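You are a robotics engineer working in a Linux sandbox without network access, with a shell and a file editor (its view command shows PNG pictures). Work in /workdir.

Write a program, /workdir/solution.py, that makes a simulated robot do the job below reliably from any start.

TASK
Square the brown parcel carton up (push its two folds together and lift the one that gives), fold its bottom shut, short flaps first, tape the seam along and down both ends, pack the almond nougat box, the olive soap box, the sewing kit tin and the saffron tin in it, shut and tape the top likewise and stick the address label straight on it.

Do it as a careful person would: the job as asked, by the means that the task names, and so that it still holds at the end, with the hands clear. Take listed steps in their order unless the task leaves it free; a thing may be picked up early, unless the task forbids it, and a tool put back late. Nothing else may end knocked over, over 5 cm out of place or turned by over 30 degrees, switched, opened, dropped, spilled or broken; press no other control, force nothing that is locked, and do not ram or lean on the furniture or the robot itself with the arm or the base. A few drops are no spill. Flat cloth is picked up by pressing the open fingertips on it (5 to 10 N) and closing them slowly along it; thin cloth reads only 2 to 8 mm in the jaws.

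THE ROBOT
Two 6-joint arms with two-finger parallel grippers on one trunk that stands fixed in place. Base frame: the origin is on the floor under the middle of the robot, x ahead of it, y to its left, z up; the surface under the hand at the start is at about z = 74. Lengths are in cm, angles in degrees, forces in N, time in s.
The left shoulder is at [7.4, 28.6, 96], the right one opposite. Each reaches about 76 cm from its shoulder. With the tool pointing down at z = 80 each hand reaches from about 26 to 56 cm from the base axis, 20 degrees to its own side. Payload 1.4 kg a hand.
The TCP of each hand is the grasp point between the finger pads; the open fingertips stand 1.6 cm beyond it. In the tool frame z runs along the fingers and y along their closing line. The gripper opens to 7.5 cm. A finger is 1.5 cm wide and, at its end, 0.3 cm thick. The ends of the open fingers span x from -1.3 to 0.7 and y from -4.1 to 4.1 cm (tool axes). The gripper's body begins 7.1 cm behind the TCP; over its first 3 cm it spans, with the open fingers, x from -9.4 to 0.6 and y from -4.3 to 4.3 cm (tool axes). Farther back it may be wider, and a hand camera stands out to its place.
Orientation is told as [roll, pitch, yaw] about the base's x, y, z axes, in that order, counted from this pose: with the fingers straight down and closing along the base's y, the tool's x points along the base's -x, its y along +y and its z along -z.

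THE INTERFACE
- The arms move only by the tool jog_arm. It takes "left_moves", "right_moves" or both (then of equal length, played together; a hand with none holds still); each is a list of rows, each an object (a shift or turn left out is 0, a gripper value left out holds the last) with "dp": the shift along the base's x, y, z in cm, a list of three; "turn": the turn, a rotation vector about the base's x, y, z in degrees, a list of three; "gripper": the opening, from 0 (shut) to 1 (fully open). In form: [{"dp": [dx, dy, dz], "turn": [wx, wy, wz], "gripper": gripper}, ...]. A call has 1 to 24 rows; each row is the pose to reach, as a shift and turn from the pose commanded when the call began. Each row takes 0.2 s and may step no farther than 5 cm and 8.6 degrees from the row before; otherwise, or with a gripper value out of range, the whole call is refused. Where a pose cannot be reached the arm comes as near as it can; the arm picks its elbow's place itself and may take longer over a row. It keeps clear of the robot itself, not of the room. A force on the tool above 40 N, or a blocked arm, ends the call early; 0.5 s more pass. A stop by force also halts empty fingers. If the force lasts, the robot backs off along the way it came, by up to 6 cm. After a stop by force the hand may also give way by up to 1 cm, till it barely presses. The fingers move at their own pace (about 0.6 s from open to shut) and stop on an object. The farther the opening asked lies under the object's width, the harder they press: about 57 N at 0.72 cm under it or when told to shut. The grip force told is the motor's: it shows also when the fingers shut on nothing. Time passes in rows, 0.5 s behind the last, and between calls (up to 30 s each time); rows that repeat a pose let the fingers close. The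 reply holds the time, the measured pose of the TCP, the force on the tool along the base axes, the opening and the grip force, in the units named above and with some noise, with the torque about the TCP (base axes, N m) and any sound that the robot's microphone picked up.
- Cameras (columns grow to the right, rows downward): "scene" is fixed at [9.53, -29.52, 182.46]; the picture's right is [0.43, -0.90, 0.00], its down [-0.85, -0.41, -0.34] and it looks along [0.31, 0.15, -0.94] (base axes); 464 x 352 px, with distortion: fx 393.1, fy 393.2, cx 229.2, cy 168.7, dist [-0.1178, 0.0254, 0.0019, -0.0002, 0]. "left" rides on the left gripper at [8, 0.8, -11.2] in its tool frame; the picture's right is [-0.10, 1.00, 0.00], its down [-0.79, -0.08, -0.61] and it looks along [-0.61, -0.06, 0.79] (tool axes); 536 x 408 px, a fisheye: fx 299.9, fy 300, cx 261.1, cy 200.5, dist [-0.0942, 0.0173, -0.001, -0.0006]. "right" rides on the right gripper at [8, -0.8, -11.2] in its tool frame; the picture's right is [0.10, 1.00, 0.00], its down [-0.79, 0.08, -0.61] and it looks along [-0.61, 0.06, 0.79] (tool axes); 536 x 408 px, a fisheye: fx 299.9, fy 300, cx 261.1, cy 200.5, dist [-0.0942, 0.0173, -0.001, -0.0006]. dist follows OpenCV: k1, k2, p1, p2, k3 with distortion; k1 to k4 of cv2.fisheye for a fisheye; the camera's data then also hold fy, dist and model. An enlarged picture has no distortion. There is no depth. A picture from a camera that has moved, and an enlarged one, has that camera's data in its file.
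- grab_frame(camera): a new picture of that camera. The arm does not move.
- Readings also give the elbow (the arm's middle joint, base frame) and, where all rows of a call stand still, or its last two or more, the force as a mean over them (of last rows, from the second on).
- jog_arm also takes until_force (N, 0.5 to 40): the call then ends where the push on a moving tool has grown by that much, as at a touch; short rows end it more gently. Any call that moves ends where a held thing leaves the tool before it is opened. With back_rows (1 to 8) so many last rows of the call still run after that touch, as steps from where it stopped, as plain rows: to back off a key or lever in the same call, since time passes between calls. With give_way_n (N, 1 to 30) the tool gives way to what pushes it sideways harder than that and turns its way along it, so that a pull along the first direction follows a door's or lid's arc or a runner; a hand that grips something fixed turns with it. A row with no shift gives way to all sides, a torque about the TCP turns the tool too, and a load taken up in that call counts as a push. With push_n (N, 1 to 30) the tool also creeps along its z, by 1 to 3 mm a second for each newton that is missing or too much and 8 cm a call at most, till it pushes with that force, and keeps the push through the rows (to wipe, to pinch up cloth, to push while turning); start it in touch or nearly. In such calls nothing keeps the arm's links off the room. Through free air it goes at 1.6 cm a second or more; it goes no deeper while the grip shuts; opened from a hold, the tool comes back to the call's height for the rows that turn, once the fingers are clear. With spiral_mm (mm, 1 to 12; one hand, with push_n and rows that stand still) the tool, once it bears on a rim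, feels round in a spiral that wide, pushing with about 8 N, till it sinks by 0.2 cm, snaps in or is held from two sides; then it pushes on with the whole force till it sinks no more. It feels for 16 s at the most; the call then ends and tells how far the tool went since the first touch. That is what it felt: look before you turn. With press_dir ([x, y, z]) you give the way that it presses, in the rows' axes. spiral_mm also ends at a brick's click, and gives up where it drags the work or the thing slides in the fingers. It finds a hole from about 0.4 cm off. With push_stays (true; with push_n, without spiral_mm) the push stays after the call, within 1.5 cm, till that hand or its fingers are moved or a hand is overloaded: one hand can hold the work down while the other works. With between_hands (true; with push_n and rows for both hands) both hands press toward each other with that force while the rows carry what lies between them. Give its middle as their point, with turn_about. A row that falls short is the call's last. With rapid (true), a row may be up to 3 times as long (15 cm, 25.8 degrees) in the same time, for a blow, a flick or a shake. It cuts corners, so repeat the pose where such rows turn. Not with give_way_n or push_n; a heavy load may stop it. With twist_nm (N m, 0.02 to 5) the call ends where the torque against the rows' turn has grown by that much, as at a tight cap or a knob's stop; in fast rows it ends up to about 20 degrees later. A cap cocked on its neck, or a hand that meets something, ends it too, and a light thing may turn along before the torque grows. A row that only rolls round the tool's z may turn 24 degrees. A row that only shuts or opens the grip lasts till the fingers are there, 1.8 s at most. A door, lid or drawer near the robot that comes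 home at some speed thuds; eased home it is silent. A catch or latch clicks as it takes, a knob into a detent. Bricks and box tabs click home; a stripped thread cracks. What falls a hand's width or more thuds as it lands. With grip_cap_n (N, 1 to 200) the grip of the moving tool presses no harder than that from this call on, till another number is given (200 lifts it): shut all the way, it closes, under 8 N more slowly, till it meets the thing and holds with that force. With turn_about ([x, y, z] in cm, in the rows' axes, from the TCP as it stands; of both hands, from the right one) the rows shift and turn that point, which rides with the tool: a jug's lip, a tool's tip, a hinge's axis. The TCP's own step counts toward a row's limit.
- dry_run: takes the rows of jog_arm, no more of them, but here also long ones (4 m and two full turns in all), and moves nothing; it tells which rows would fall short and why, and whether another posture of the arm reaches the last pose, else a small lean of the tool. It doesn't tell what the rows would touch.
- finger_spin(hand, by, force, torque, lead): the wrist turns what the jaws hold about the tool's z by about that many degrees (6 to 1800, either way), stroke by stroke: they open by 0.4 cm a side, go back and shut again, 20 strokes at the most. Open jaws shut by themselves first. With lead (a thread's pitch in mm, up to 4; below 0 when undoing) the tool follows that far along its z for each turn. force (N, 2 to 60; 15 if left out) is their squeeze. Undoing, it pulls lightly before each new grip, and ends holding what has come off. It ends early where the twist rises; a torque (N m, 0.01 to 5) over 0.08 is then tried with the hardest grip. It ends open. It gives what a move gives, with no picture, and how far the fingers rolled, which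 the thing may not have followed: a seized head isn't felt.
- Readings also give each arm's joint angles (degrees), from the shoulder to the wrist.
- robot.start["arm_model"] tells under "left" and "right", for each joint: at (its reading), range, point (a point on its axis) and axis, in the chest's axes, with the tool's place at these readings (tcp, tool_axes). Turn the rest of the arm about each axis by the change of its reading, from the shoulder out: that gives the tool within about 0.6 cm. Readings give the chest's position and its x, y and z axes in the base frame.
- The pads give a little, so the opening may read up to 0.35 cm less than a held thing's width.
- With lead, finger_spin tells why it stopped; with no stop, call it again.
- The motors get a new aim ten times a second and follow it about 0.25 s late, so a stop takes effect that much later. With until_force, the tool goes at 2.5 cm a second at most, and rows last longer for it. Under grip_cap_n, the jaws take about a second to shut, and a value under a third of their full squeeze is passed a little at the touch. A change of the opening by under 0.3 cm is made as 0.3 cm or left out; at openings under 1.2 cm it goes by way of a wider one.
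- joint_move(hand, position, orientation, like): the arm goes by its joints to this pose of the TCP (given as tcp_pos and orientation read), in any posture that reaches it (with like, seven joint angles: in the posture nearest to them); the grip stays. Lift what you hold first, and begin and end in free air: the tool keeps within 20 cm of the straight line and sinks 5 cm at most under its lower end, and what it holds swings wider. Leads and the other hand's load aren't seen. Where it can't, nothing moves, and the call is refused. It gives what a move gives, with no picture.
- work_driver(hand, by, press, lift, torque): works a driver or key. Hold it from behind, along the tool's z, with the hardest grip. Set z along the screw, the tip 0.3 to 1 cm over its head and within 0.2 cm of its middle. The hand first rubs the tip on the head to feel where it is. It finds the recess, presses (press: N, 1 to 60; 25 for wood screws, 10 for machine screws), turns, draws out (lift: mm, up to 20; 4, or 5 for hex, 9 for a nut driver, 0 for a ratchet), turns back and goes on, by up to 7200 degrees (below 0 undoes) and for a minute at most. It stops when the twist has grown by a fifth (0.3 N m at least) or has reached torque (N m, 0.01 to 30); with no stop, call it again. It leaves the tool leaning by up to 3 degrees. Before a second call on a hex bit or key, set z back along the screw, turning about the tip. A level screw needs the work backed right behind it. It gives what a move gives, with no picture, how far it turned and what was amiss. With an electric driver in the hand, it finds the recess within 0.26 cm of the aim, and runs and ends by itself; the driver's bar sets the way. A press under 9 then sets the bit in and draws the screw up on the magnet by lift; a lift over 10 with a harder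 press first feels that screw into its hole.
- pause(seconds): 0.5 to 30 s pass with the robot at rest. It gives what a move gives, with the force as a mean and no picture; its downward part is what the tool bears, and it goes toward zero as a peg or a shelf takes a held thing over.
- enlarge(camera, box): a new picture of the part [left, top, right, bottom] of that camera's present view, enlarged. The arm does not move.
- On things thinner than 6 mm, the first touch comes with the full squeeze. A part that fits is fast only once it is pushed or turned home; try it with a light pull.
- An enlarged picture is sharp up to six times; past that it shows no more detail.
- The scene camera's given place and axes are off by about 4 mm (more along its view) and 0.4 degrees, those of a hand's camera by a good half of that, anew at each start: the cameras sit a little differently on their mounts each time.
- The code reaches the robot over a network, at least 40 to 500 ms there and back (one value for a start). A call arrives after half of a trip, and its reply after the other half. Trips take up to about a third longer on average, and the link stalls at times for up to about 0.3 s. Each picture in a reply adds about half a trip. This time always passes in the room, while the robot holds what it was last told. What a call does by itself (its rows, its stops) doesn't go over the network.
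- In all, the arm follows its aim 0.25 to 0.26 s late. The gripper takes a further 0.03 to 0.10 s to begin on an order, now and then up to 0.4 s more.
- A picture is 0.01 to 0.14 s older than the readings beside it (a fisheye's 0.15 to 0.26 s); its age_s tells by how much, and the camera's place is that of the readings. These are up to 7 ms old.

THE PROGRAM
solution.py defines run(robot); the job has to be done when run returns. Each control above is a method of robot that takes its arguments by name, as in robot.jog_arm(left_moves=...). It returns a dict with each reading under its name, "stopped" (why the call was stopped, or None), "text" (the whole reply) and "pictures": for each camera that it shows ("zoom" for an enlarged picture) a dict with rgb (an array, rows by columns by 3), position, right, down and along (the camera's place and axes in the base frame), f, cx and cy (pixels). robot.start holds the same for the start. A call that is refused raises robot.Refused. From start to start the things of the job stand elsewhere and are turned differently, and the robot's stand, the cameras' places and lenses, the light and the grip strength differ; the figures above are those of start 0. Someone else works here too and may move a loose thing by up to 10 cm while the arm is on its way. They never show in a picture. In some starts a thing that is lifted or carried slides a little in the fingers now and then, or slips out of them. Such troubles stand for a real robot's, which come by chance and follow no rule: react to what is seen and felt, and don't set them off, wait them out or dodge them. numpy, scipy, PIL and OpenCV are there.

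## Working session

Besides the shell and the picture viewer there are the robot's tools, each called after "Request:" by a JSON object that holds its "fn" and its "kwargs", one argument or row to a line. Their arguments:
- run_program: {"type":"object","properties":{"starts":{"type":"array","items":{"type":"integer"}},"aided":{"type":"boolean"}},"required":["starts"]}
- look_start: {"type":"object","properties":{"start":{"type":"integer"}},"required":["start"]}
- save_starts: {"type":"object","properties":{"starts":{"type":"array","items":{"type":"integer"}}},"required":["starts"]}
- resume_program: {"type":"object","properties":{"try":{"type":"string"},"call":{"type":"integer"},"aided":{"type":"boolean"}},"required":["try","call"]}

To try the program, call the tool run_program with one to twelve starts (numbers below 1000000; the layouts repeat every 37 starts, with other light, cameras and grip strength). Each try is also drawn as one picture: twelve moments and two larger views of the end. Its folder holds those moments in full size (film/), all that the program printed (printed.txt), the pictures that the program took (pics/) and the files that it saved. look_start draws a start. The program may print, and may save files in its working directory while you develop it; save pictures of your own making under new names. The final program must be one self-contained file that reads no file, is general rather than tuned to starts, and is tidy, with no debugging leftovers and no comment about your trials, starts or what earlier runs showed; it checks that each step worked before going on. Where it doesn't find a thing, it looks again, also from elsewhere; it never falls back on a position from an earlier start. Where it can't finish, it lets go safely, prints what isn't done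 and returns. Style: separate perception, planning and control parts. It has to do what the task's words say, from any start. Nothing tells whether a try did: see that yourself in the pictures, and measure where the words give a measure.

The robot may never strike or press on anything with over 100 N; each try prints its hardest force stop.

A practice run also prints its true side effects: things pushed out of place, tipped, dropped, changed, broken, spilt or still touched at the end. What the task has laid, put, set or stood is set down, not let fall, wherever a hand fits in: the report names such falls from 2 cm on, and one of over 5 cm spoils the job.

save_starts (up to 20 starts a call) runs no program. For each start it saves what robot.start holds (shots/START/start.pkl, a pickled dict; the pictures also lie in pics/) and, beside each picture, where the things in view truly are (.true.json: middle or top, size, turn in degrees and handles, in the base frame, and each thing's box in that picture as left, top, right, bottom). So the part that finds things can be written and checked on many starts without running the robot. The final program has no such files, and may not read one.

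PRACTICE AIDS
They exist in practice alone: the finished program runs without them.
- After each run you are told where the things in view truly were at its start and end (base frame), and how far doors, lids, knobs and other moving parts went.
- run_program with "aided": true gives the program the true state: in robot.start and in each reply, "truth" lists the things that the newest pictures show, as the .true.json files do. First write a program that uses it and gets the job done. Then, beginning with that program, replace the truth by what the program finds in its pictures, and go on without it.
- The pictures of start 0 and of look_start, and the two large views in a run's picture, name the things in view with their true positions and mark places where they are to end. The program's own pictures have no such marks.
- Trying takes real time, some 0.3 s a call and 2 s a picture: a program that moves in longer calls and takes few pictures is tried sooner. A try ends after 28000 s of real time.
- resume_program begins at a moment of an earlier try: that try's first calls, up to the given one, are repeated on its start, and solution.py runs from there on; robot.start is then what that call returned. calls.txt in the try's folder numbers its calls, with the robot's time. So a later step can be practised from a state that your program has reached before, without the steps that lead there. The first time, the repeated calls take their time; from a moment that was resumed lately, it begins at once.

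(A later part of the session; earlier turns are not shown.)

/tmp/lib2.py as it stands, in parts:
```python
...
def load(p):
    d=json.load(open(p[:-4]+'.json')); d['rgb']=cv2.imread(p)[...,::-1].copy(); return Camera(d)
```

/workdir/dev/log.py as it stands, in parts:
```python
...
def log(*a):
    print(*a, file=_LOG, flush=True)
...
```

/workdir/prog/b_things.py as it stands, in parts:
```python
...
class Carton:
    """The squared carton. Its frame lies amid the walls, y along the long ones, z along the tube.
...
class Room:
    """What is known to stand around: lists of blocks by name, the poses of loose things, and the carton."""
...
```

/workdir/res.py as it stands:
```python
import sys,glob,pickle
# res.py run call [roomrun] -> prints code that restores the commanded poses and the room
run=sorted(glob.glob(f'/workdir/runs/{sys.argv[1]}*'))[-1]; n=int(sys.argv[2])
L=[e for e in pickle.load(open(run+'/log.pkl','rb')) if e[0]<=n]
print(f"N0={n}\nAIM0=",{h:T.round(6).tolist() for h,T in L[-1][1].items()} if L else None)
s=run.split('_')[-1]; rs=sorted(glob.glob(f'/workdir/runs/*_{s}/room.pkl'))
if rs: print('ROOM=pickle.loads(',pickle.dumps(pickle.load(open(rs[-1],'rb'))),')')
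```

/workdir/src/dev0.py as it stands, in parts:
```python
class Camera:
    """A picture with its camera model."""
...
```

```bash
cd /workdir; cat dev/log.py dev/truth_eyes.py dev/probe.py tools/res.py tools/ed.py tools/lg.py tools/m.py
```

```text
# ---- development only: logging, truth, resuming ----
import pickle, traceback, time as _time
np.set_printoptions(suppress=True, linewidth=200, precision=2)
_LOG = open('log.txt', 'w')
def log(*a):
    print(*a, file=_LOG, flush=True)
def room_state(r):
    c = r.carton
    return dict(things=dict(r.things), poses=dict(r.poses), homes=dict(r.homes), near_edge=r.near_edge, carton=None if c is None else (c.place.copy(), dict(c.upper), c.lower))
def set_room(r, s):
    r.things, r.poses, r.near_edge = dict(s['things']), dict(s['poses']), s['near_edge']
    r.homes = dict(s.get('homes', {}))
    r.carton = None if s['carton'] is None else Carton(*s['carton'])
def phase():
    st = [f.name for f in traceback.extract_stack()]
    return '/'.join([f for f in st if f not in ('<module>', 'call', 'play', 'move', 'grip', '<lambda>', 'run', '__init__', 'phase', '<listcomp>', '_run_code')][-2:])
_Arms = Arms
class Arms(_Arms):
    def __init__(self, robot, room):
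        super().__init__(robot, room)
        self.n = 0; self.views = []; self.pics = []; self.trace = []
        self.T = {}; self.merge()
    def merge(self):
        self.T.update(self.truth())
    def call(self, name, **k):
        r = super().call(name, **k); self.n += 1
        if r.get('pictures'): self.pics.append((self.n, list(r['pictures'])[0]))
        if r.get('heard') and r['heard'].replace('rip', '').strip(', '): log('  HEARD', self.n, phase(), r['heard'])
        if r.get('stopped'): log('  STOP', self.n, phase(), r['stopped'][:110])
        for key in r:
            if 'out of reach' in key: log('  SHORT', self.n, phase(), key[:5], r[key][:110])
        return r
    def play(self, rows, grip=None, **o):
        s = super().play(rows, grip, **o)
        self.trace.append(dict(n=self.n, phase=phase(), t=self.state['time_s'], aim=dict(self.aim), at={h: self.at(h) for h in HANDS}, F={h: self.force(h) for h in HANDS},
                               opening={h: self.opening(h) for h in HANDS}, heard=list(self.heard), room=room_state(self.room), held=dict(self.held), weight=dict(self.weight)))
        return s
    def truth(self):
        return {t["name"].replace("brown parcel carton ", ""): t for t in self.state.get("truth", [])}
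    def record(self, tag, **ctx):
        self.views.append(dict(tag=tag, n=self.n, pics=self.pics, truth=self.truth(), at={h: self.at(h) for h in HANDS}, opening={h: self.opening(h) for h in HANDS}, room=room_state(self.room), **ctx))
        self.pics = []
    def dump(self):
        pickle.dump(self.views, open('views.pkl', 'wb')); pickle.dump(self.trace, open('trace.pkl', 'wb'))
_route = route
def route(body, A, B, obstacles):
    nodes, lack = _route(body, A, B, obstacles)
    if lack > 1.0: log('  route lacks', body.hand, phase(), round(lack, 1), len(nodes))
    return nodes, lack

def true_carton(T, old):
    """(place, corner, upper angles, lower angles) from the truth."""
    walls = [t for k, t in T.items() if k.endswith('wall')]
    F = [(k, vec(*t['pivot']), vec(*t['axis']), t['now']) for k, t in T.items() if k.endswith('flap')]
    if not F: return old.place, 90, {}, {}, -1, 0
    if walls: ax = vec(*walls[0]['axis'])
    else: ax = old.T[:3, 2]
    tilt = math.degrees(math.asin(min(1, abs(ax[2]))))
    model = Carton((*old.place[:3], 90 if tilt > 45 else 0), old.upper, old.lower)
    for it in range(3):
        pairs = []
        for k, p, a, now in F:
            short = k.split()[0] in ('left', 'right')
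            c = [(np.linalg.norm(model.flap_frame(s, 0, e)[:3, 3] - p), s, e) for s in (('left', 'right') if short else ('near', 'far')) for e in (1, -1)]
            _, s, e = min(c); pairs.append((s, e, p, a, now))
        if tilt > 45: dy = np.mean([wrap(yaw_of(a) - yaw_of(model.flap_frame(s, 0, e)[:3, 1]), 180) for s, e, p, a, now in pairs])
        else: dy = wrap(yaw_of(ax) - model.yaw, 180)
        model = model.moved(model.place + (0, 0, dy, 0))
        d = np.mean([p - model.flap_frame(s, 0, e)[:3, 3] for s, e, p, a, now in pairs], axis=0)
        model = model.moved(model.place + (d[0], d[1], 0, 0))
    w = (T.get('left wall') or T.get('right wall') or {}).get('now', 90)
    if tilt < 45 and 'inside' in T and not old.lower:
        c = T['inside']; p = np.r_[c['top'][:2], 0] + 4.5 * heading(model.yaw) - 8.6 * cosd(w) * heading(model.yaw + 90)
        if np.linalg.norm(p[:2] - model.place[:2]) < 3: model = model.moved((*p[:2], model.yaw, 0))
    return model.place, w, {s: round(now) for s, e, p, a, now in pairs if e == 1}, {s: round(now) for s, e, p, a, now in pairs if e == -1}, round(tilt), round(d[2], 1)
def true_gun(T, Y):
    t = T['red tape gun']; c = vec(*t['centre']); m = vec(*t['handles'][0]); d = c - m
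    n = unit(np.cross(d, Y)); X = rot(n, -math.degrees(math.atan2(1.7, 9.4))) @ unit(d)
    return pose(c, np.column_stack([X, np.cross(n, X), n]))
def true_pose(T, name):
    if name == 'flat':
        c = T['inside']; yaw = c['yaw'] + 90
        return level(*(np.r_[c['top'][:2], 74] + 4.5 * heading(yaw) - 8.5 * heading(yaw + 90)), wrap(yaw, 180))
    t = T[{'gun': 'red tape gun', 'label': 'address label'}.get(name, name)]
    return level(*t['centre'], t['yaw'] + 90 * (name == 'label'))
def rollrep(a, tag, grip=None):
    a.look('scene'); T = a.truth(); s = ''; a.pics.pop()
    tc = true_carton(T, a.room.carton); C = a.room.carton if tc is None else a.room.carton.moved(tc[0])
    if 'red tape gun' in T:
        G = inv(C.T) @ true_gun(T, a.at('left')[:3, 1]); r = apply(G, ROLLER)
        s = f's {-r[1]:.1f} n {r[0]:.1f} z {r[2] - TOP:.1f} g {math.degrees(math.asin(G[1, 0])):.0f} side {math.degrees(math.asin(G[0, 0])):.0f}'
    if grip is not None:
        G = inv(a.room.carton.T) @ a.at('left') @ inv(grip); r = apply(G, ROLLER)
        s += f' | read s {-r[1]:.1f} n {r[0]:.1f} z {r[2] - TOP:.1f} g {math.degrees(math.asin(G[1, 0])):.0f} side {math.degrees(math.asin(G[0, 0])):.0f}'
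    log(f'  [{a.n}]', tag, s, '| box', None if tc is None else np.round(tc[0] - a.room.carton.place, 1)[:3], None if tc is None else [tc[2].get(k) for k in ('near', 'far')], *a.heard)
if globals().get('ROLLREP', True):
    _roll = Taping.roll
    def roll(self, stations, **o):
        r = _roll(self, stations, **o); rollrep(self.arms, str(tuple(round(float(v), 1) for v in stations[-1])), self.grip); return r
    Taping.roll = roll

def run(robot):
    arms = Arms(robot, Room()); eyes = Eyes(arms); first, last = 0, globals().get('LAST', 99); snaps = {}
    R = globals().get('RESUME')
    if R:
        first, arms.n, arms.aim, arms.rests = R['step'], R['n'], R['aim'], R['rests']; set_room(arms.room, R['room']); eyes.__dict__.update(R['eyes'])
    try:
        for i, (what, step) in list(enumerate(STEPS))[first:last + 1]:
            snaps[i] = dict(step=i, n=arms.n, aim=dict(arms.aim), rests=dict(arms.rests), room=room_state(arms.room), eyes={k: v for k, v in eyes.__dict__.items() if k in ('correction',)})
            pickle.dump(snaps, open('snaps.pkl', 'wb'))
            log(f'== {i} {what} [{arms.n}] t{arms.state["time_s"]:.0f}')
            step(arms, eyes); arms.dump()
        i += 1
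        snaps[i] = dict(step=i, n=arms.n, aim=dict(arms.aim), rests=dict(arms.rests), room=room_state(arms.room), eyes={k: v for k, v in eyes.__dict__.items() if k in ('correction',)})
        pickle.dump(snaps, open('snaps.pkl', 'wb'))
        log(f'== done [{arms.n}] t{arms.state["time_s"]:.0f}')
    except Exception as e:
        log('FAILED', arms.n, traceback.format_exc()[-700:]); print('FAILED', what, repr(e))
    arms.dump()


class Eyes:
    def __init__(self, arms):
        self.a, self.room, self.scene = arms, arms.room, None
    def zoom(self, points, pad=6):
        if self.scene is None: self.scene = self.a.look('scene')
        uv = self.scene.project(np.array(points, float)); h, w = self.scene.rgb.shape[:2]
        lo, hi = np.clip(uv.min(0) - pad, 0, (w - 30, h - 30)), np.clip(uv.max(0) + pad, 30, (w, h))
        return self.a.enlarge('scene', [*lo, *hi])
    def survey(self):
        a, room = self.a, self.room
        def miss(L): return np.mean([np.linalg.norm(vec(*t['centre']) - L['centres'][k]) for k, t in a.T.items() if k in L['centres']])
        k = min(LAYOUTS, key=lambda k: miss(LAYOUTS[k])); log('layout', k, round(miss(LAYOUTS[k]), 2)); set_room(room, LAYOUTS[k]['room'])
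        a.park(); self.scene = a.look('scene'); a.record('survey'); T = a.truth()
        for lo, hi in (((20, 5), (85, 65)), ((20, -38), (70, 30)), ((20, -70), (75, -15))):
            self.zoom([(x, y, 76) for x in (lo[0], hi[0]) for y in (lo[1], hi[1])]); a.record('survey zoom')
        for name in list(room.poses):
            try: room.put(name, true_pose(T, name))
            except KeyError: log('  unseen', name)
    def flat(self):
        for h in HANDS: self.a.look(h); self.a.record('flat', hand=h)
        self.a.look('scene'); self.a.record('flat scene')
        new = true_pose(self.a.truth(), 'flat'); log('  flat', new[:2, 3], round(yaw_of(new[:3, 0])), 'moved', np.round(apart(new, self.room.poses['flat']), 1))
        self.room.put('flat', new); return new
    def carton(self, *hands):
        a = self.a; a.park(*hands); old = self.room.carton
        a.look('scene'); T = a.truth()
        self.zoom(outline(old)[:, :3], 12); T.update(a.truth()); a.state['truth'] = list(T.values()); a.record('carton', phase=phase())
        place, w, up, low, tilt, dz = true_carton(T, old)
        log(f'  [{a.n}] {phase()} box', place, 'moved', np.round(place - old.place, 1)[:3], 'corner', w, 'tilt', tilt, 'dz', dz, up, low if old.lower else '')
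        self.room.carton = old.moved(place); return w
    def close_look(self, hand, name):
        self.a.look(hand); self.a.record('close', hand=hand, name=name)
        try: new = true_pose(self.a.truth(), name)
        except KeyError:
            log('  unseen close', name); self.a.look('scene'); new = true_pose(self.a.truth(), name)
        if name in GOODS and abs(wrap(yaw_of(new[:3, 0]) - yaw_of(self.room.poses[name][:3, 0]))) > 90: new = new @ level(0, 0, 0, 180)
        log(f'  [{self.a.n}]', name, new[:3, 3], 'moved', np.round(apart(new, self.room.poses[name]), 1)); self.room.put(name, new); return new
    def sight_gun(self, grip):
        a = self.a; gun = a.at('left') @ inv(grip)
        a.look('scene'); T = a.truth()
        self.zoom(np.vstack([apply(gun, GUN_BODY[:, :3]), apply(gun, [ROLLER]), apply(self.room.carton.T, [(0, y, TOP) for y in (-12, 12)])]), 22); T.update(a.truth())
        a.look('right'); a.state['truth'] = list(T.values()); a.record('gun', grip=grip)
        if 'red tape gun' not in T: log('  gun unseen'); return grip
        g = inv(true_gun(T, a.at('left')[:3, 1])) @ a.at('left'); log(f'  [{a.n}] grip', g[:3, 3], np.round(rotvec(g[:3, :3]), 1), a.opening('left')); return g
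    def aim_label(self, place):
        a = self.a; a.look('left'); a.record('label in hand'); self.zoom(apply(place, [(x, y, z) for x in (-9, 9) for y in (-9, 9) for z in (0, 10)])); a.record('label zoom'); return place
    def tape(self):
        a, c = self.a, self.room.carton
        a.travel({h: plan_viewing(self.room, h, apply(c.T, (0, -MIRROR[h] * END, TOP - 2.5)), 24, 40, yaw_of(-c.outward(h))) for h in HANDS}, grip=dict.fromkeys(HANDS, 7.5))
        for h in HANDS: a.look(h); a.record('tape', hand=h)
_pack = pack
def pack(arms, eyes, name):
    _pack(arms, eyes, name)
    arms.look('right'); arms.record('packed', name=name); T = arms.truth(); C = inv(arms.room.carton.T)
    log(f'  [{arms.n}] packed', [(k.split()[1], np.round(apply(C, T[k]['centre']), 1).tolist(), T[k].get('tilt')) for k in GOODS if k in T and k not in arms.room.things])
_stick = stick_label
def stick_label(arms, eyes):
    _stick(arms, eyes); eyes.carton(); t = arms.truth().get('address label')
    if t: log('  label', np.round(apply(inv(arms.room.carton.T), t['centre']), 1), 'yaw', round(wrap(t['yaw'] - arms.room.carton.yaw, 180)), 'tilt', t['tilt'])
STEPS[-1] = (STEPS[-1][0], stick_label)
_grip = Arms.grip
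def grip(self, hand, opening, *a, **k):
    lab = phase().endswith('stick_label') and opening == 0
    if lab: self.look('left'); self.record('label before pinch')
    _grip(self, hand, opening, *a, **k)
    if lab: self.look('left'); self.record('label pinched')
Arms.grip = grip
_play = Arms.play
def play(self, rows, grip=None, **o):
    s = _play(self, rows, grip, **o); ph = phase().split('/')[-1]
    if ph in PROBE:
        self.look('scene'); self.pics.pop(); T = self.truth()
        if ph in ('pop', 'square_up'):
            w = T.get('left wall') or T.get('right wall') or {}; b = T.get('back wall', {}); i = T.get('inside', {})
            log(f'  [{self.n}] {ph} span {self.span():.1f} L', self.fingertip('left').round(1), 'R', self.fingertip('right').round(1), 'now', w.get('now'), 'in', i.get('top'), i.get('yaw'), 'backz', b.get('centre', [0] * 3)[2])
        else:
            tc = true_carton(T, self.room.carton); C = inv(self.room.carton.T)
            if tc: log(f'  [{self.n}] {ph}', np.round(tc[0] - self.room.carton.place, 1)[:3], 'c', tc[1], 'tilt', tc[4], tc[2], *[np.round(apply(C, self.fingertip(h)) - 5.05 * EZ, 1) for h in rows])
    return s
Arms.play = play
import sys,glob,pickle,zlib,base64
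# res.py run_start step -> code that resumes there
run=sorted(glob.glob(f'/workdir/runs/{sys.argv[1]}'+('' if 'start' in sys.argv[1] else '*')))[-1]; S=pickle.load(open(run+'/snaps.pkl','rb'))[int(sys.argv[2])]
print('import pickle,zlib,base64\nRESUME=pickle.loads(zlib.decompress(base64.b64decode(%r)))'%base64.b64encode(zlib.compress(pickle.dumps(S))))
print(run.split('/')[-1],'call',S['n'],file=sys.stderr)
def sub(f,a,b):
    f='/workdir/prog/'+f+'.py'
    s=open(f).read(); assert s.count(a)==1,(f,a,s.count(a)); open(f,'w').write(s.replace(a,b))
def between(f,a,b,new):
    f='/workdir/prog/'+f+'.py'
    s=open(f).read(); assert s.count(a)==1,(f,a,s.count(a)); i=s.index(a); j=s.index(b,i+1) if b else len(s); open(f,'w').write(s[:i]+new+s[j:])
import sys,glob,re
# lg.py run step_first step_last [regex to keep] [regex to drop]
run=sorted(glob.glob(f'/workdir/runs/{sys.argv[1]}'+('' if 'start' in sys.argv[1] else '*')))
for r in run:
    print('####',r.split('/')[-1]); step=-1
    for l in open(r+'/log.txt'):
        m=re.match(r'== (\d+)',l)
        if m: step=int(m.group(1)); continue
        if not int(sys.argv[2])<=step<=int(sys.argv[3]): continue
        if len(sys.argv)>4 and not re.search(sys.argv[4],l): continue
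        if len(sys.argv)>5 and re.search(sys.argv[5],l): continue
        l=l.strip().replace("'",'').replace('left: ','L').replace('right: ','R').replace('near: ','N').replace('far: ','F').replace('/carton box','').replace('corner','c').replace(' tilt 90','').replace(' 90. ]',']').replace(', ',',')
        l=re.sub(r' +',' ',l).replace('[ ','[').replace(' ]',']'); l=re.sub(r' dz -?0\.[0-3]','',l); l=re.sub(r'(\d\.\d)\d',r'\1',l); l=re.sub(r'(\d)\.(?=[ \]])',r'\1',l).replace(' 90]',']')
        print(step,l[:150])
import sys,glob
from PIL import Image
# m.py run cols width names...
run=sorted(glob.glob(f'/workdir/runs/{sys.argv[1]}'+('' if 'start' in sys.argv[1] else '*')))[-1]; cols=int(sys.argv[2]); w=int(sys.argv[3]); h=int(w*.76)
F=[]
for n in sys.argv[4:]:
    pat,_,sl=n.partition('@'); L=sorted(glob.glob(f'{run}/{pat}' if '/' in pat else f'{run}/pics/*{pat}*.png'))
    F+= L if not sl else ([L[int(sl)]] if ':' not in sl else L[slice(*[int(v) if v else None for v in sl.split(':')])])
W=Image.new('RGB',(w*cols,h*((len(F)+cols-1)//cols)))
for k,f in enumerate(F): W.paste(Image.open(f).convert('RGB').resize((w,h),Image.LANCZOS),(w*(k%cols),h*(k//cols)))
W.save('/workdir/v/m.png'); print([f.split('/')[-1] for f in F])
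```

```bash
cd /workdir; cat tools/lib.py; ls data data/133_start44 shots | head -150 | tr '\n' ' '; ls data/133_start44/pics | head -12; python3 -c "
import pickle
V=pickle.load(open('data/133_start44/views.pkl','rb'))
for v in V: print(v['tag'],v['n'],v['pics'],v.get('hand',''),v.get('name',''),v.get('phase',''),end=' | ')
"; cat data/133_start44/pics/$(ls data/133_start44/pics | grep json | head -1)
```

```text
import pickle,json,glob,sys,os
for f in ('a_geom','b_things','c_see','d_plan','d_strokes','e_control','f_eyes','g_job'):
    if os.path.exists(f'/workdir/prog/{f}.py'): exec(compile(open(f'/workdir/prog/{f}.py').read(),f'/workdir/prog/{f}.py','exec'))
np.set_printoptions(suppress=True, linewidth=200, precision=2)
def truth1(s,pat='*'):
    T={}
    for f in sorted(glob.glob(f'/workdir/shots/{s}/pics/{pat}.true.json')):
        d=json.load(open(f)); d=d if isinstance(d,list) else d.get('things',d)
        T.update({t['name'].replace('brown parcel carton ',''):t for t in d})
    return T
def truth(s):
    T={}
    if s%37==3: T['red tape gun']=dict(centre=[55.,32.5,76.9],yaw=0.)
    for k in range(s%37,200,37): T.update(truth1(k))
    T.update(truth1(s))
    return T
def start_of(s): return pickle.load(open(f'/workdir/shots/{s}/start.pkl','rb'))
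def scene_of(s): return Camera(start_of(s)['pictures']['scene'])
BOUNDS={22:(17,47,57,14),10:(21,58,64.7,17),15:(19,48,60,14),35:(30,63,75,27)}
def bounds(s): return BOUNDS.get(s%37) or pickle.load(open(f'/workdir/prog/bounds/b{s%37}.pkl','rb'))
def layout(s,room=None):
    T=truth(s); room=room or Room(); room.near_edge,left,foot,end=bounds(s)
    g=T['red tape gun']; l=T['address label']; c=T['inside']; yaw=c['yaw']+90
    room.put('flat',level(*(np.r_[c['top'][:2],74]+4.5*heading(yaw)-8.5*heading(yaw+90)),yaw))
    room.put('gun',level(*g['centre'],g['yaw'])); room.put('label',level(*l['centre'],l['yaw']+90))
    room.things.update(wall=[span((-40,left+.5,60),(120,90,170))],leaflet=leaflet_blocks(foot,end))
    room.things['rest']=[block(level(*t['centre'],t['yaw']),t['size']) for k,t in T.items() if 'size' in t and 'centre' in t and t['centre'][1]<-20 and k not in GOODS and 'leaflet' not in k and t['centre'][2]<85]
    for k in GOODS: room.put(k,level(*T[k]['centre'],T[k]['yaw']))
    return room
def why(body,q,room,without=(),balls=None):
    lim=np.minimum(q-JOINT_LOW,JOINT_HIGH-q); B=body.at_joints(q); T=arm_frames(body.hand,q)[-1]; out=[]
    items=[(k,b) for k,bs in room.things.items() if k not in without for b in bs]+([(f'c{i}',b) for i,b in enumerate(room.carton.blocks(without))] if room.carton is not None and 'carton' not in without else [])
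    g,k,b=min(((Obstacles([b]).gap(B),k,b) for k,b in items),key=lambda e:e[0]); o=Obstacles([b]); i=np.argmin([o.gap(B[i:i+1]) for i in range(len(B))])
    return f'{g:.1f} {k}{np.round(apply(inv(T),B[i,:3])).astype(int).tolist()}'.replace(', ',',')
data: 133_start2 133_start22 133_start31 133_start33 133_start35 133_start36 133_start41 133_start44 133_start47 133_start53 133_start54 133_start9  data/133_start44: pics views.pkl  shots: 0 1 10 107 109 11 12 13 14 15 16 17 18 19 2 20 21 22 23 24 25 26 27 28 29 3 30 31 32 33 34 35 36 37 38 39 4 40 41 42 43 44 45 46 47 48 49 5 50 51 52 53 54 55 56 57 58 59 6 60 61 62 63 64 65 66 67 68 69 7 70 71 72 73 77 78 8 84 88 9 92 93 94 96 000_left.json
000_left.png
000_right.json
000_right.png
000_scene.json
000_scene.png
002_scene.json
002_scene.png
003_zoom.json
003_zoom.png
004_zoom.json
004_zoom.png
survey 2 [(2, 'scene')]    | survey zoom 3 [(3, 'zoom')]    | survey zoom 4 [(4, 'zoom')]    | survey zoom 5 [(5, 'zoom')]    | flat 7 [(7, 'left')] left   | flat 8 [(8, 'right')] right   | flat scene 9 [(9, 'scene')]    | carton 23 [(22, 'scene'), (23, 'zoom')]   square_up/carton | carton 36 [(35, 'scene'), (36, 'zoom')]   stand_at/carton | carton 46 [(45, 'scene'), (46, 'zoom')]   start_short_flaps/carton | carton 56 [(55, 'scene'), (56, 'zoom')]   start_short_flaps/carton | carton 74 [(73, 'scene'), (74, 'zoom')]   fold_bottom/carton | carton 86 [(85, 'scene'), (86, 'zoom')]   fold_bottom/carton | carton 98 [(97, 'scene'), (98, 'zoom')]   fold_bottom/carton | carton 108 [(107, 'scene'), (108, 'zoom')]   fold_long_flaps/carton | carton 115 [(114, 'scene'), (115, 'zoom')]   slide/carton | close 117 [(117, 'left')] left gun  | gun 132 [(130, 'scene'), (131, 'zoom'), (132, 'right')]    | gun 137 [(135, 'scene'), (136, 'zoom'), (137, 'right')]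    | gun 154 [(152, 'scene'), (153, 'zoom'), (154, 'right')]    | gun 159 [(157, 'scene'), (158, 'zoom'), (159, 'right')]    | gun 164 [(162, 'scene'), (163, 'zoom'), (164, 'right')]    | carton 192 [(191, 'scene'), (192, 'zoom')]   tape_seam/carton | tape 195 [(195, 'left')] left   | tape 196 [(196, 'right')] right   | carton 204 [(203, 'scene'), (204, 'zoom')]   lay_down/carton | carton 217 [(216, 'scene'), (217, 'zoom')]   stand_at/carton | close 219 [(219, 'right')] right almond nougat box  | close 223 [(223, 'right')] right almond nougat box  | packed 233 [(233, 'right')]  almond nougat box  | close 236 [(236, 'right')] right olive soap box  | packed 245 [(245, 'right')]  olive soap box  | close 248 [(248, 'right')] right sewing kit tin  | packed 256 [(256, 'right')]  sewing kit tin  | close 258 [(258, 'right')] right saffron tin  | packed 266 [(266, 'right')]  saffron tin  | carton 270 [(269, 'scene'), (270, 'zoom')]   fold_top/carton | carton 280 [(279, 'scene'), (280, 'zoom')]   start_short_flaps/carton | carton 290 [(289, 'scene'), (290, 'zoom')]   start_short_flaps/carton | carton 297 [(296, 'scene'), (297, 'zoom')]   slide/carton | carton 316 [(315, 'scene'), (316, 'zoom')]   fold_top/carton | carton 329 [(328, 'scene'), (329, 'zoom')]   fold_top/carton | carton 343 [(342, 'scene'), (343, 'zoom')]   fold_top/carton | carton 353 [(352, 'scene'), (353, 'zoom')]   fold_long_flaps/carton | close 355 [(355, 'left')] left gun  | gun 370 [(368, 'scene'), (369, 'zoom'), (370, 'right')]    | gun 375 [(373, 'scene'), (374, 'zoom'), (375, 'right')]    | gun 394 [(392, 'scene'), (393, 'zoom'), (394, 'right')]    | gun 399 [(397, 'scene'), (398, 'zoom'), (399, 'right')]    | gun 404 [(402, 'scene'), (403, 'zoom'), (404, 'right')]    | carton 430 [(429, 'scene'), (430, 'zoom')]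   tape_seam/carton | tape 433 [(433, 'left')] left   | tape 434 [(434, 'right')] right   | carton 441 [(440, 'scene'), (441, 'zoom')]   slide/carton | close 443 [(443, 'left')] left label  | label before pinch 447 [(447, 'left')]    | label pinched 449 [(449, 'left')]    | label in hand 452 [(452, 'left')]    | label zoom 453 [(453, 'zoom')]    | carton 468 [(467, 'scene'), (468, 'zoom')]   stick_label/carton | {"position": [21.01, 42.83, 109.12], "right": [0.0943, 0.9955, 0.0131], "down": [0.786, -0.0825, 0.6126], "along": [0.611, -0.0475, -0.7903], "f": 299.9, "cx": 261.1, "cy": 200.5, "fy": 300.0, "dist": [-0.0942, 0.0173, -0.001, -0.0006], "model": "fisheye", "age_s": 0.178}
```

```bash
cd /workdir; ls shots/0 shots/0/pics; python3 -c "
import json
T=json.load(open('shots/0/pics/000_scene.true.json'))
for t in (T if isinstance(T,list) else T.get('things',T)): print({k:v for k,v in t.items() if k not in ('box',)})
" | cut -c1-260
```

```text
shots/0:
pics
start.pkl

shots/0/pics:
000_left.json
000_left.png
000_left.true.json
000_right.json
000_right.png
000_right.true.json
000_scene.json
000_scene.png
000_scene.true.json
{'name': 'almond nougat box', 'centre': [30.5, -40.1, 75.3], 'size': [5.0, 12.5, 2.6], 'yaw': 96.0, 'tilt': 0, 'foot_top_z': [74.0, 76.6]}
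{'name': 'brown parcel carton inside', 'top': [31.8, 2.1, 82.8], 'size': [22.8, 15.8], 'yaw': -75.0}
{'name': 'olive soap box', 'centre': [43.8, -31.6, 75.7], 'size': [5.4, 8.5, 3.4], 'yaw': -84.0, 'tilt': 0, 'foot_top_z': [74.0, 77.4]}
{'name': 'sewing kit tin', 'centre': [55.1, -31.7, 75.2], 'size': [5.6, 9.2, 2.4], 'yaw': -89.0, 'tilt': 0, 'foot_top_z': [74.0, 76.4]}
{'name': 'saffron tin', 'centre': [59.0, -43.3, 75.2], 'size': [4.6, 6.6, 2.4], 'yaw': 84.0, 'tilt': 0, 'foot_top_z': [74.0, 76.4]}
{'name': 'address label', 'centre': [46.9, 41.8, 81.5], 'size': [7.6, 11.4, 0.0], 'yaw': -83.0, 'tilt': 0, 'foot_top_z': [81.4, 81.6]}
{'name': 'brown parcel carton left bottom flap', 'centre': [26.6, 4.4, 74.9], 'handles': [[23.9, 0.8, 75.0]], 'moves': 'turns', 'axis': [0.26, -0.97, 0.03], 'pivot': [30.7, 5.5, 74.9], 'now': 0.0, 'shut_open': [90.0, 0.0]}
{'name': 'brown parcel carton front bottom flap', 'centre': [27.1, 0.9, 74.2], 'handles': [[22.7, 3.7, 74.2]], 'moves': 'turns', 'axis': [-0.26, 0.97, 0.0], 'pivot': [31.3, 2.0, 74.2], 'now': 0.0, 'shut_open': [90.0, 0.0]}
{'name': 'brown parcel carton left wall', 'centre': [35.2, 6.7, 74.9], 'moves': 'turns', 'axis': [-0.97, -0.26, 0.0], 'pivot': [37.4, -1.5, 75.0], 'now': 2.0, 'shut_open': [90.0, 0.0]}
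{'name': 'brown parcel carton left top flap', 'centre': [43.9, 9.0, 74.9], 'handles': [[47.3, 9.9, 74.9]], 'moves': 'turns', 'axis': [-0.26, 0.97, -0.03], 'pivot': [39.8, 7.9, 74.9], 'now': 0.0, 'shut_open': [90.0, 0.0]}
{'name': 'softener insert', 'centre': [37.5, -53.6, 75.9], 'size': [4.3, 9.0, 3.8], 'yaw': -87.0, 'tilt': 0, 'foot_top_z': [74.0, 77.8]}
{'name': 'brown parcel carton back bottom flap', 'centre': [31.4, -15.5, 75.2], 'handles': [[29.1, -20.2, 75.2]], 'moves': 'turns', 'axis': [0.26, -0.97, 0.0], 'pivot': [35.6, -14.4, 75.2], 'now': 0.0, 'shut_open': [90.0, 0.0]}
{'name': 'brown parcel carton front top flap', 'centre': [45.2, 5.7, 74.2], 'handles': [[48.6, 6.6, 74.2]], 'moves': 'turns', 'axis': [0.26, -0.97, 0.0], 'pivot': [41.0, 4.6, 74.2], 'now': 0.0, 'shut_open': [90.0, 0.0]}
{'name': 'brown parcel carton back wall', 'centre': [40.5, -13.1, 75.2], 'moves': 'turns', 'axis': [-0.97, -0.26, 0.0], 'pivot': [43.6, -24.7, 75.0], 'now': 178.0, 'shut_open': [90.0, 0.0]}
{'name': 'drawer front panel', 'centre': [33.3, -70.0, 77.6], 'size': [19.0, 2.4, 7.2], 'yaw': -90.0, 'tilt': 0, 'foot_top_z': [74.0, 81.2]}
{'name': 'brown parcel carton right bottom flap', 'centre': [32.7, -18.8, 74.5], 'handles': [[28.7, -17.1, 74.4]], 'moves': 'turns', 'axis': [-0.26, 0.97, -0.03], 'pivot': [36.9, -17.7, 74.5], 'now': -0.0, 'shut_open': [90.0, 0.0]}
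```

```bash
cd /workdir; cat > tools/dv.py <<'E'
# recorded views
exec(open('/workdir/tools/lib.py').read())
from PIL import Image
def cam_of(folder,n,name):
    f=f'{folder}/pics/{n:03d}_{name}'
    d=json.load(open(f+'.json')); d['rgb']=np.array(Image.open(f+'.png').convert('RGB')); return Camera(d)
def views(tag=None,pat='*'):
    for folder in sorted(glob.glob(f'/workdir/data/{pat}')):
        for v in pickle.load(open(folder+'/views.pkl','rb')):
            if tag is None or v['tag']==tag:
                v['folder']=folder; v['run']=folder.split('/')[-1]; v['start']=int(folder.split('start')[-1]); yield v
def cams(v): return {name:cam_of(v['folder'],n,name) for n,name in v['pics']}
def montage(ims,cols,w,path='/workdir/v/m.png'):
    h=int(w*ims[0].shape[0]/ims[0].shape[1]); W=Image.new('RGB',(w*cols,h*((len(ims)+cols-1)//cols)))
    for k,im in enumerate(ims): W.paste(Image.fromarray(np.clip(im,0,255).astype(np.uint8)).convert('RGB').resize((w,h),Image.LANCZOS),(w*(k%cols),h*(k//cols)))
    W.save(path)
def room_of(s):
    r=Room(); r.things,r.poses,r.near_edge,r.homes=dict(s['things']),dict(s['poses']),s['near_edge'],dict(s.get('homes',{}))
    r.carton=None if s['carton'] is None else Carton(*s['carton']); return r
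src=open('/workdir/dev/log.py').read()
exec(src[src.index('def true_carton'):src.index('def rollrep')])
E
cat > /tmp/a.py <<'E'
exec(open('/workdir/tools/dv.py').read())
montage([cams(v)['scene'].rgb for v in views('survey')],4,464)
print([v['start'] for v in views('survey')])
E
python3 /tmp/a.py
```

```text
Traceback (most recent call last):
  File "/tmp/a.py", line 2, in <module>
    montage([cams(v)['scene'].rgb for v in views('survey')],4,464)
             ~~~~^^^
  File "<string>", line 12, in cams
  File "<string>", line 6, in cam_of
FileNotFoundError: [Errno 2] No such file or directory: '/workdir/data/133_start2/pics/003_scene.json'
```

View /workdir/v/m.png

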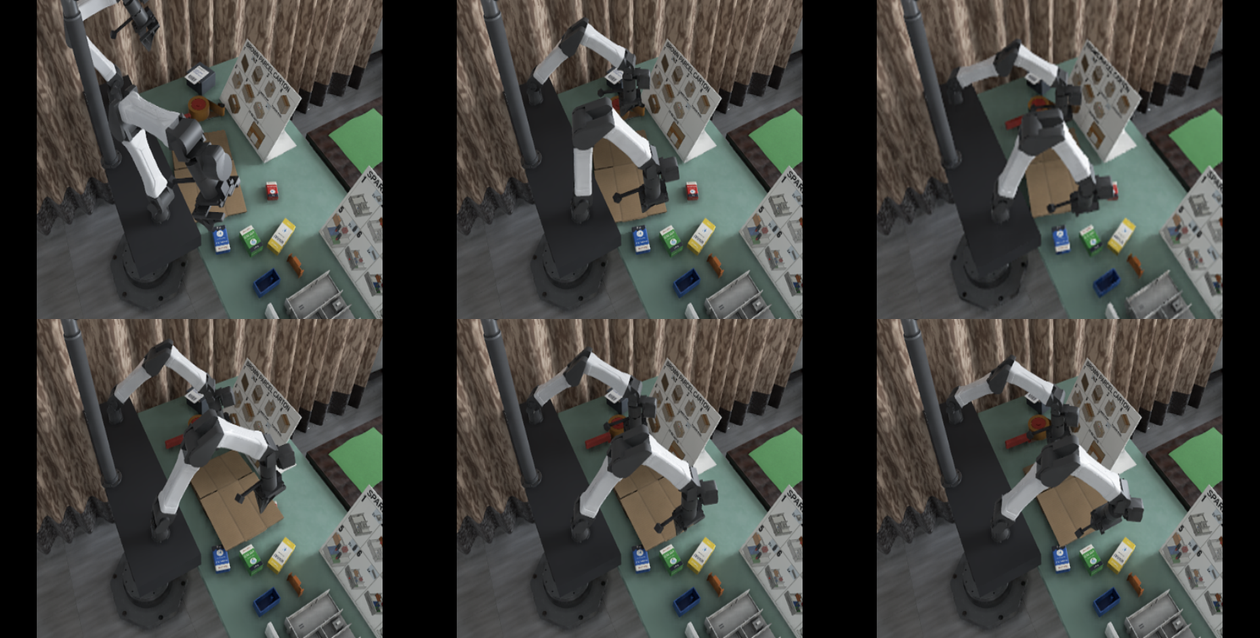

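```bash
cd /workdir; ls data/133_start2/pics | grep png | head -20 | tr '\n' ' '; python3 -c "
import pickle
V=pickle.load(open('data/133_start2/views.pkl','rb'))
for v in V[:12]: print(v['tag'],v['pics'],end=' | ')
"; head -12 runs/133_start2/calls.txt | cut -c1-100; for d in data/*; do echo $d $(ls $d/pics | grep -c png); done
```

```text
000_left.png 000_right.png 000_scene.png 004_scene.png 005_zoom.png 006_zoom.png 007_zoom.png 010_left.png 011_right.png 012_scene.png 032_scene.png 033_zoom.png 053_scene.png 054_zoom.png 066_scene.png 067_zoom.png 079_scene.png 080_zoom.png 085_scene.png 087_scene.png survey [(3, 'scene')] | survey zoom [(4, 'zoom')] | survey zoom [(5, 'zoom')] | survey zoom [(6, 'zoom')] | flat [(8, 'left')] | flat [(9, 'right')] | flat scene [(10, 'scene')] | carton [(24, 'scene'), (25, 'zoom')] | carton [(39, 'scene'), (40, 'zoom')] | carton [(49, 'scene'), (50, 'zoom')] | carton [(60, 'scene'), (61, 'zoom')] | carton [(78, 'scene'), (79, 'zoom')] | 1 5.5 s jog_arm
2 6.7 s jog_arm
3 6.9 s grab_frame
4 7.3 s enlarge
5 7.7 s enlarge
6 8.0 s enlarge
7 13.4 s jog_arm
8 13.7 s grab_frame
9 14.1 s grab_frame
10 14.4 s grab_frame
11 16.7 s jog_arm
12 18.6 s jog_arm
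data/133_start2 102
data/133_start22 80
data/133_start31 48
data/133_start33 80
data/133_start35 144
data/133_start36 57
data/133_start41 31
data/133_start44 148
data/133_start47 134
data/133_start53 83
data/133_start54 46
data/133_start9 153
```

```bash
cd /workdir; for d in data/133*; do cp runs/$(basename $d)/calls.txt $d/; done
python3 - <<'E'
s=open('/workdir/tools/dv.py').read()
s=s.replace("""    f=f'{folder}/pics/{n:03d}_{name}'
""","""    if folder not in _FILES:
        N=[int(l.split()[0]) for l in open(folder+'/calls.txt') if l.split()[3] in ('grab_frame','enlarge')]
        F=sorted((f[:-4] for f in glob.glob(folder+'/pics/*.png') if '/000_' not in f),key=lambda f:int(f.split('/')[-1].split('_')[0]))
        assert len(N)==len(F),(folder,len(N),len(F)); _FILES[folder]=dict(zip(N,F))
    f=_FILES[folder][n]; assert f.endswith(name)
""").replace("def cam_of","_FILES={}\ndef cam_of")
open('/workdir/tools/dv.py','w').write(s)
E
python3 /tmp/a.py
```

```text
[2, 22, 31, 33, 35, 36, 41, 44, 47, 53, 54, 9]
```

View /workdir/v/m.png

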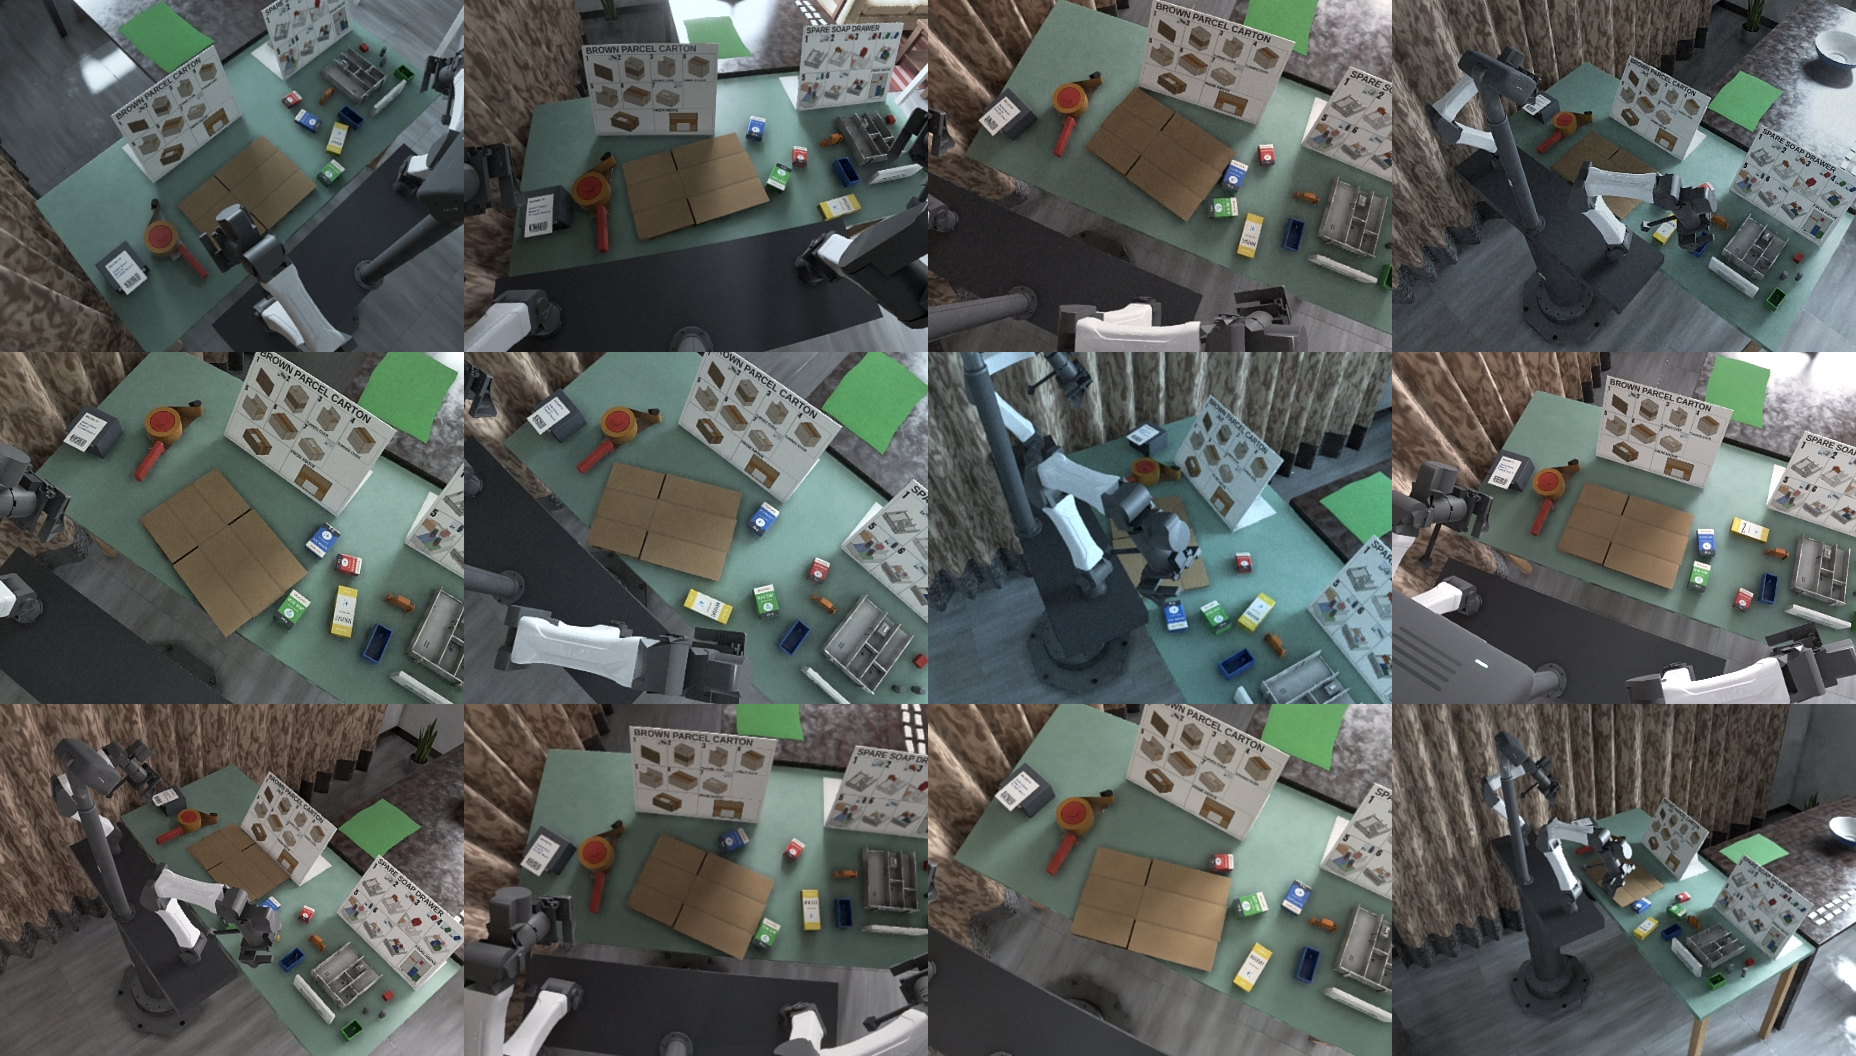

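```bash
cd /workdir; cat > /tmp/a.py <<'E'
exec(open('/workdir/tools/dv.py').read())
ims=[]
for s in (44,9,47,22):
    V=list(views('carton',f'133_start{s}'))
    idx=[0,1,3,4,6,7,9,10,11,15] if len(V)>16 else [0,1,2,3,4,5,6,7,8,len(V)-1]
    ims+=[cams(V[i])['zoom'].rgb for i in idx]
montage(ims,8,240)
E
python3 /tmp/a.py
```

```text
(no output)
```

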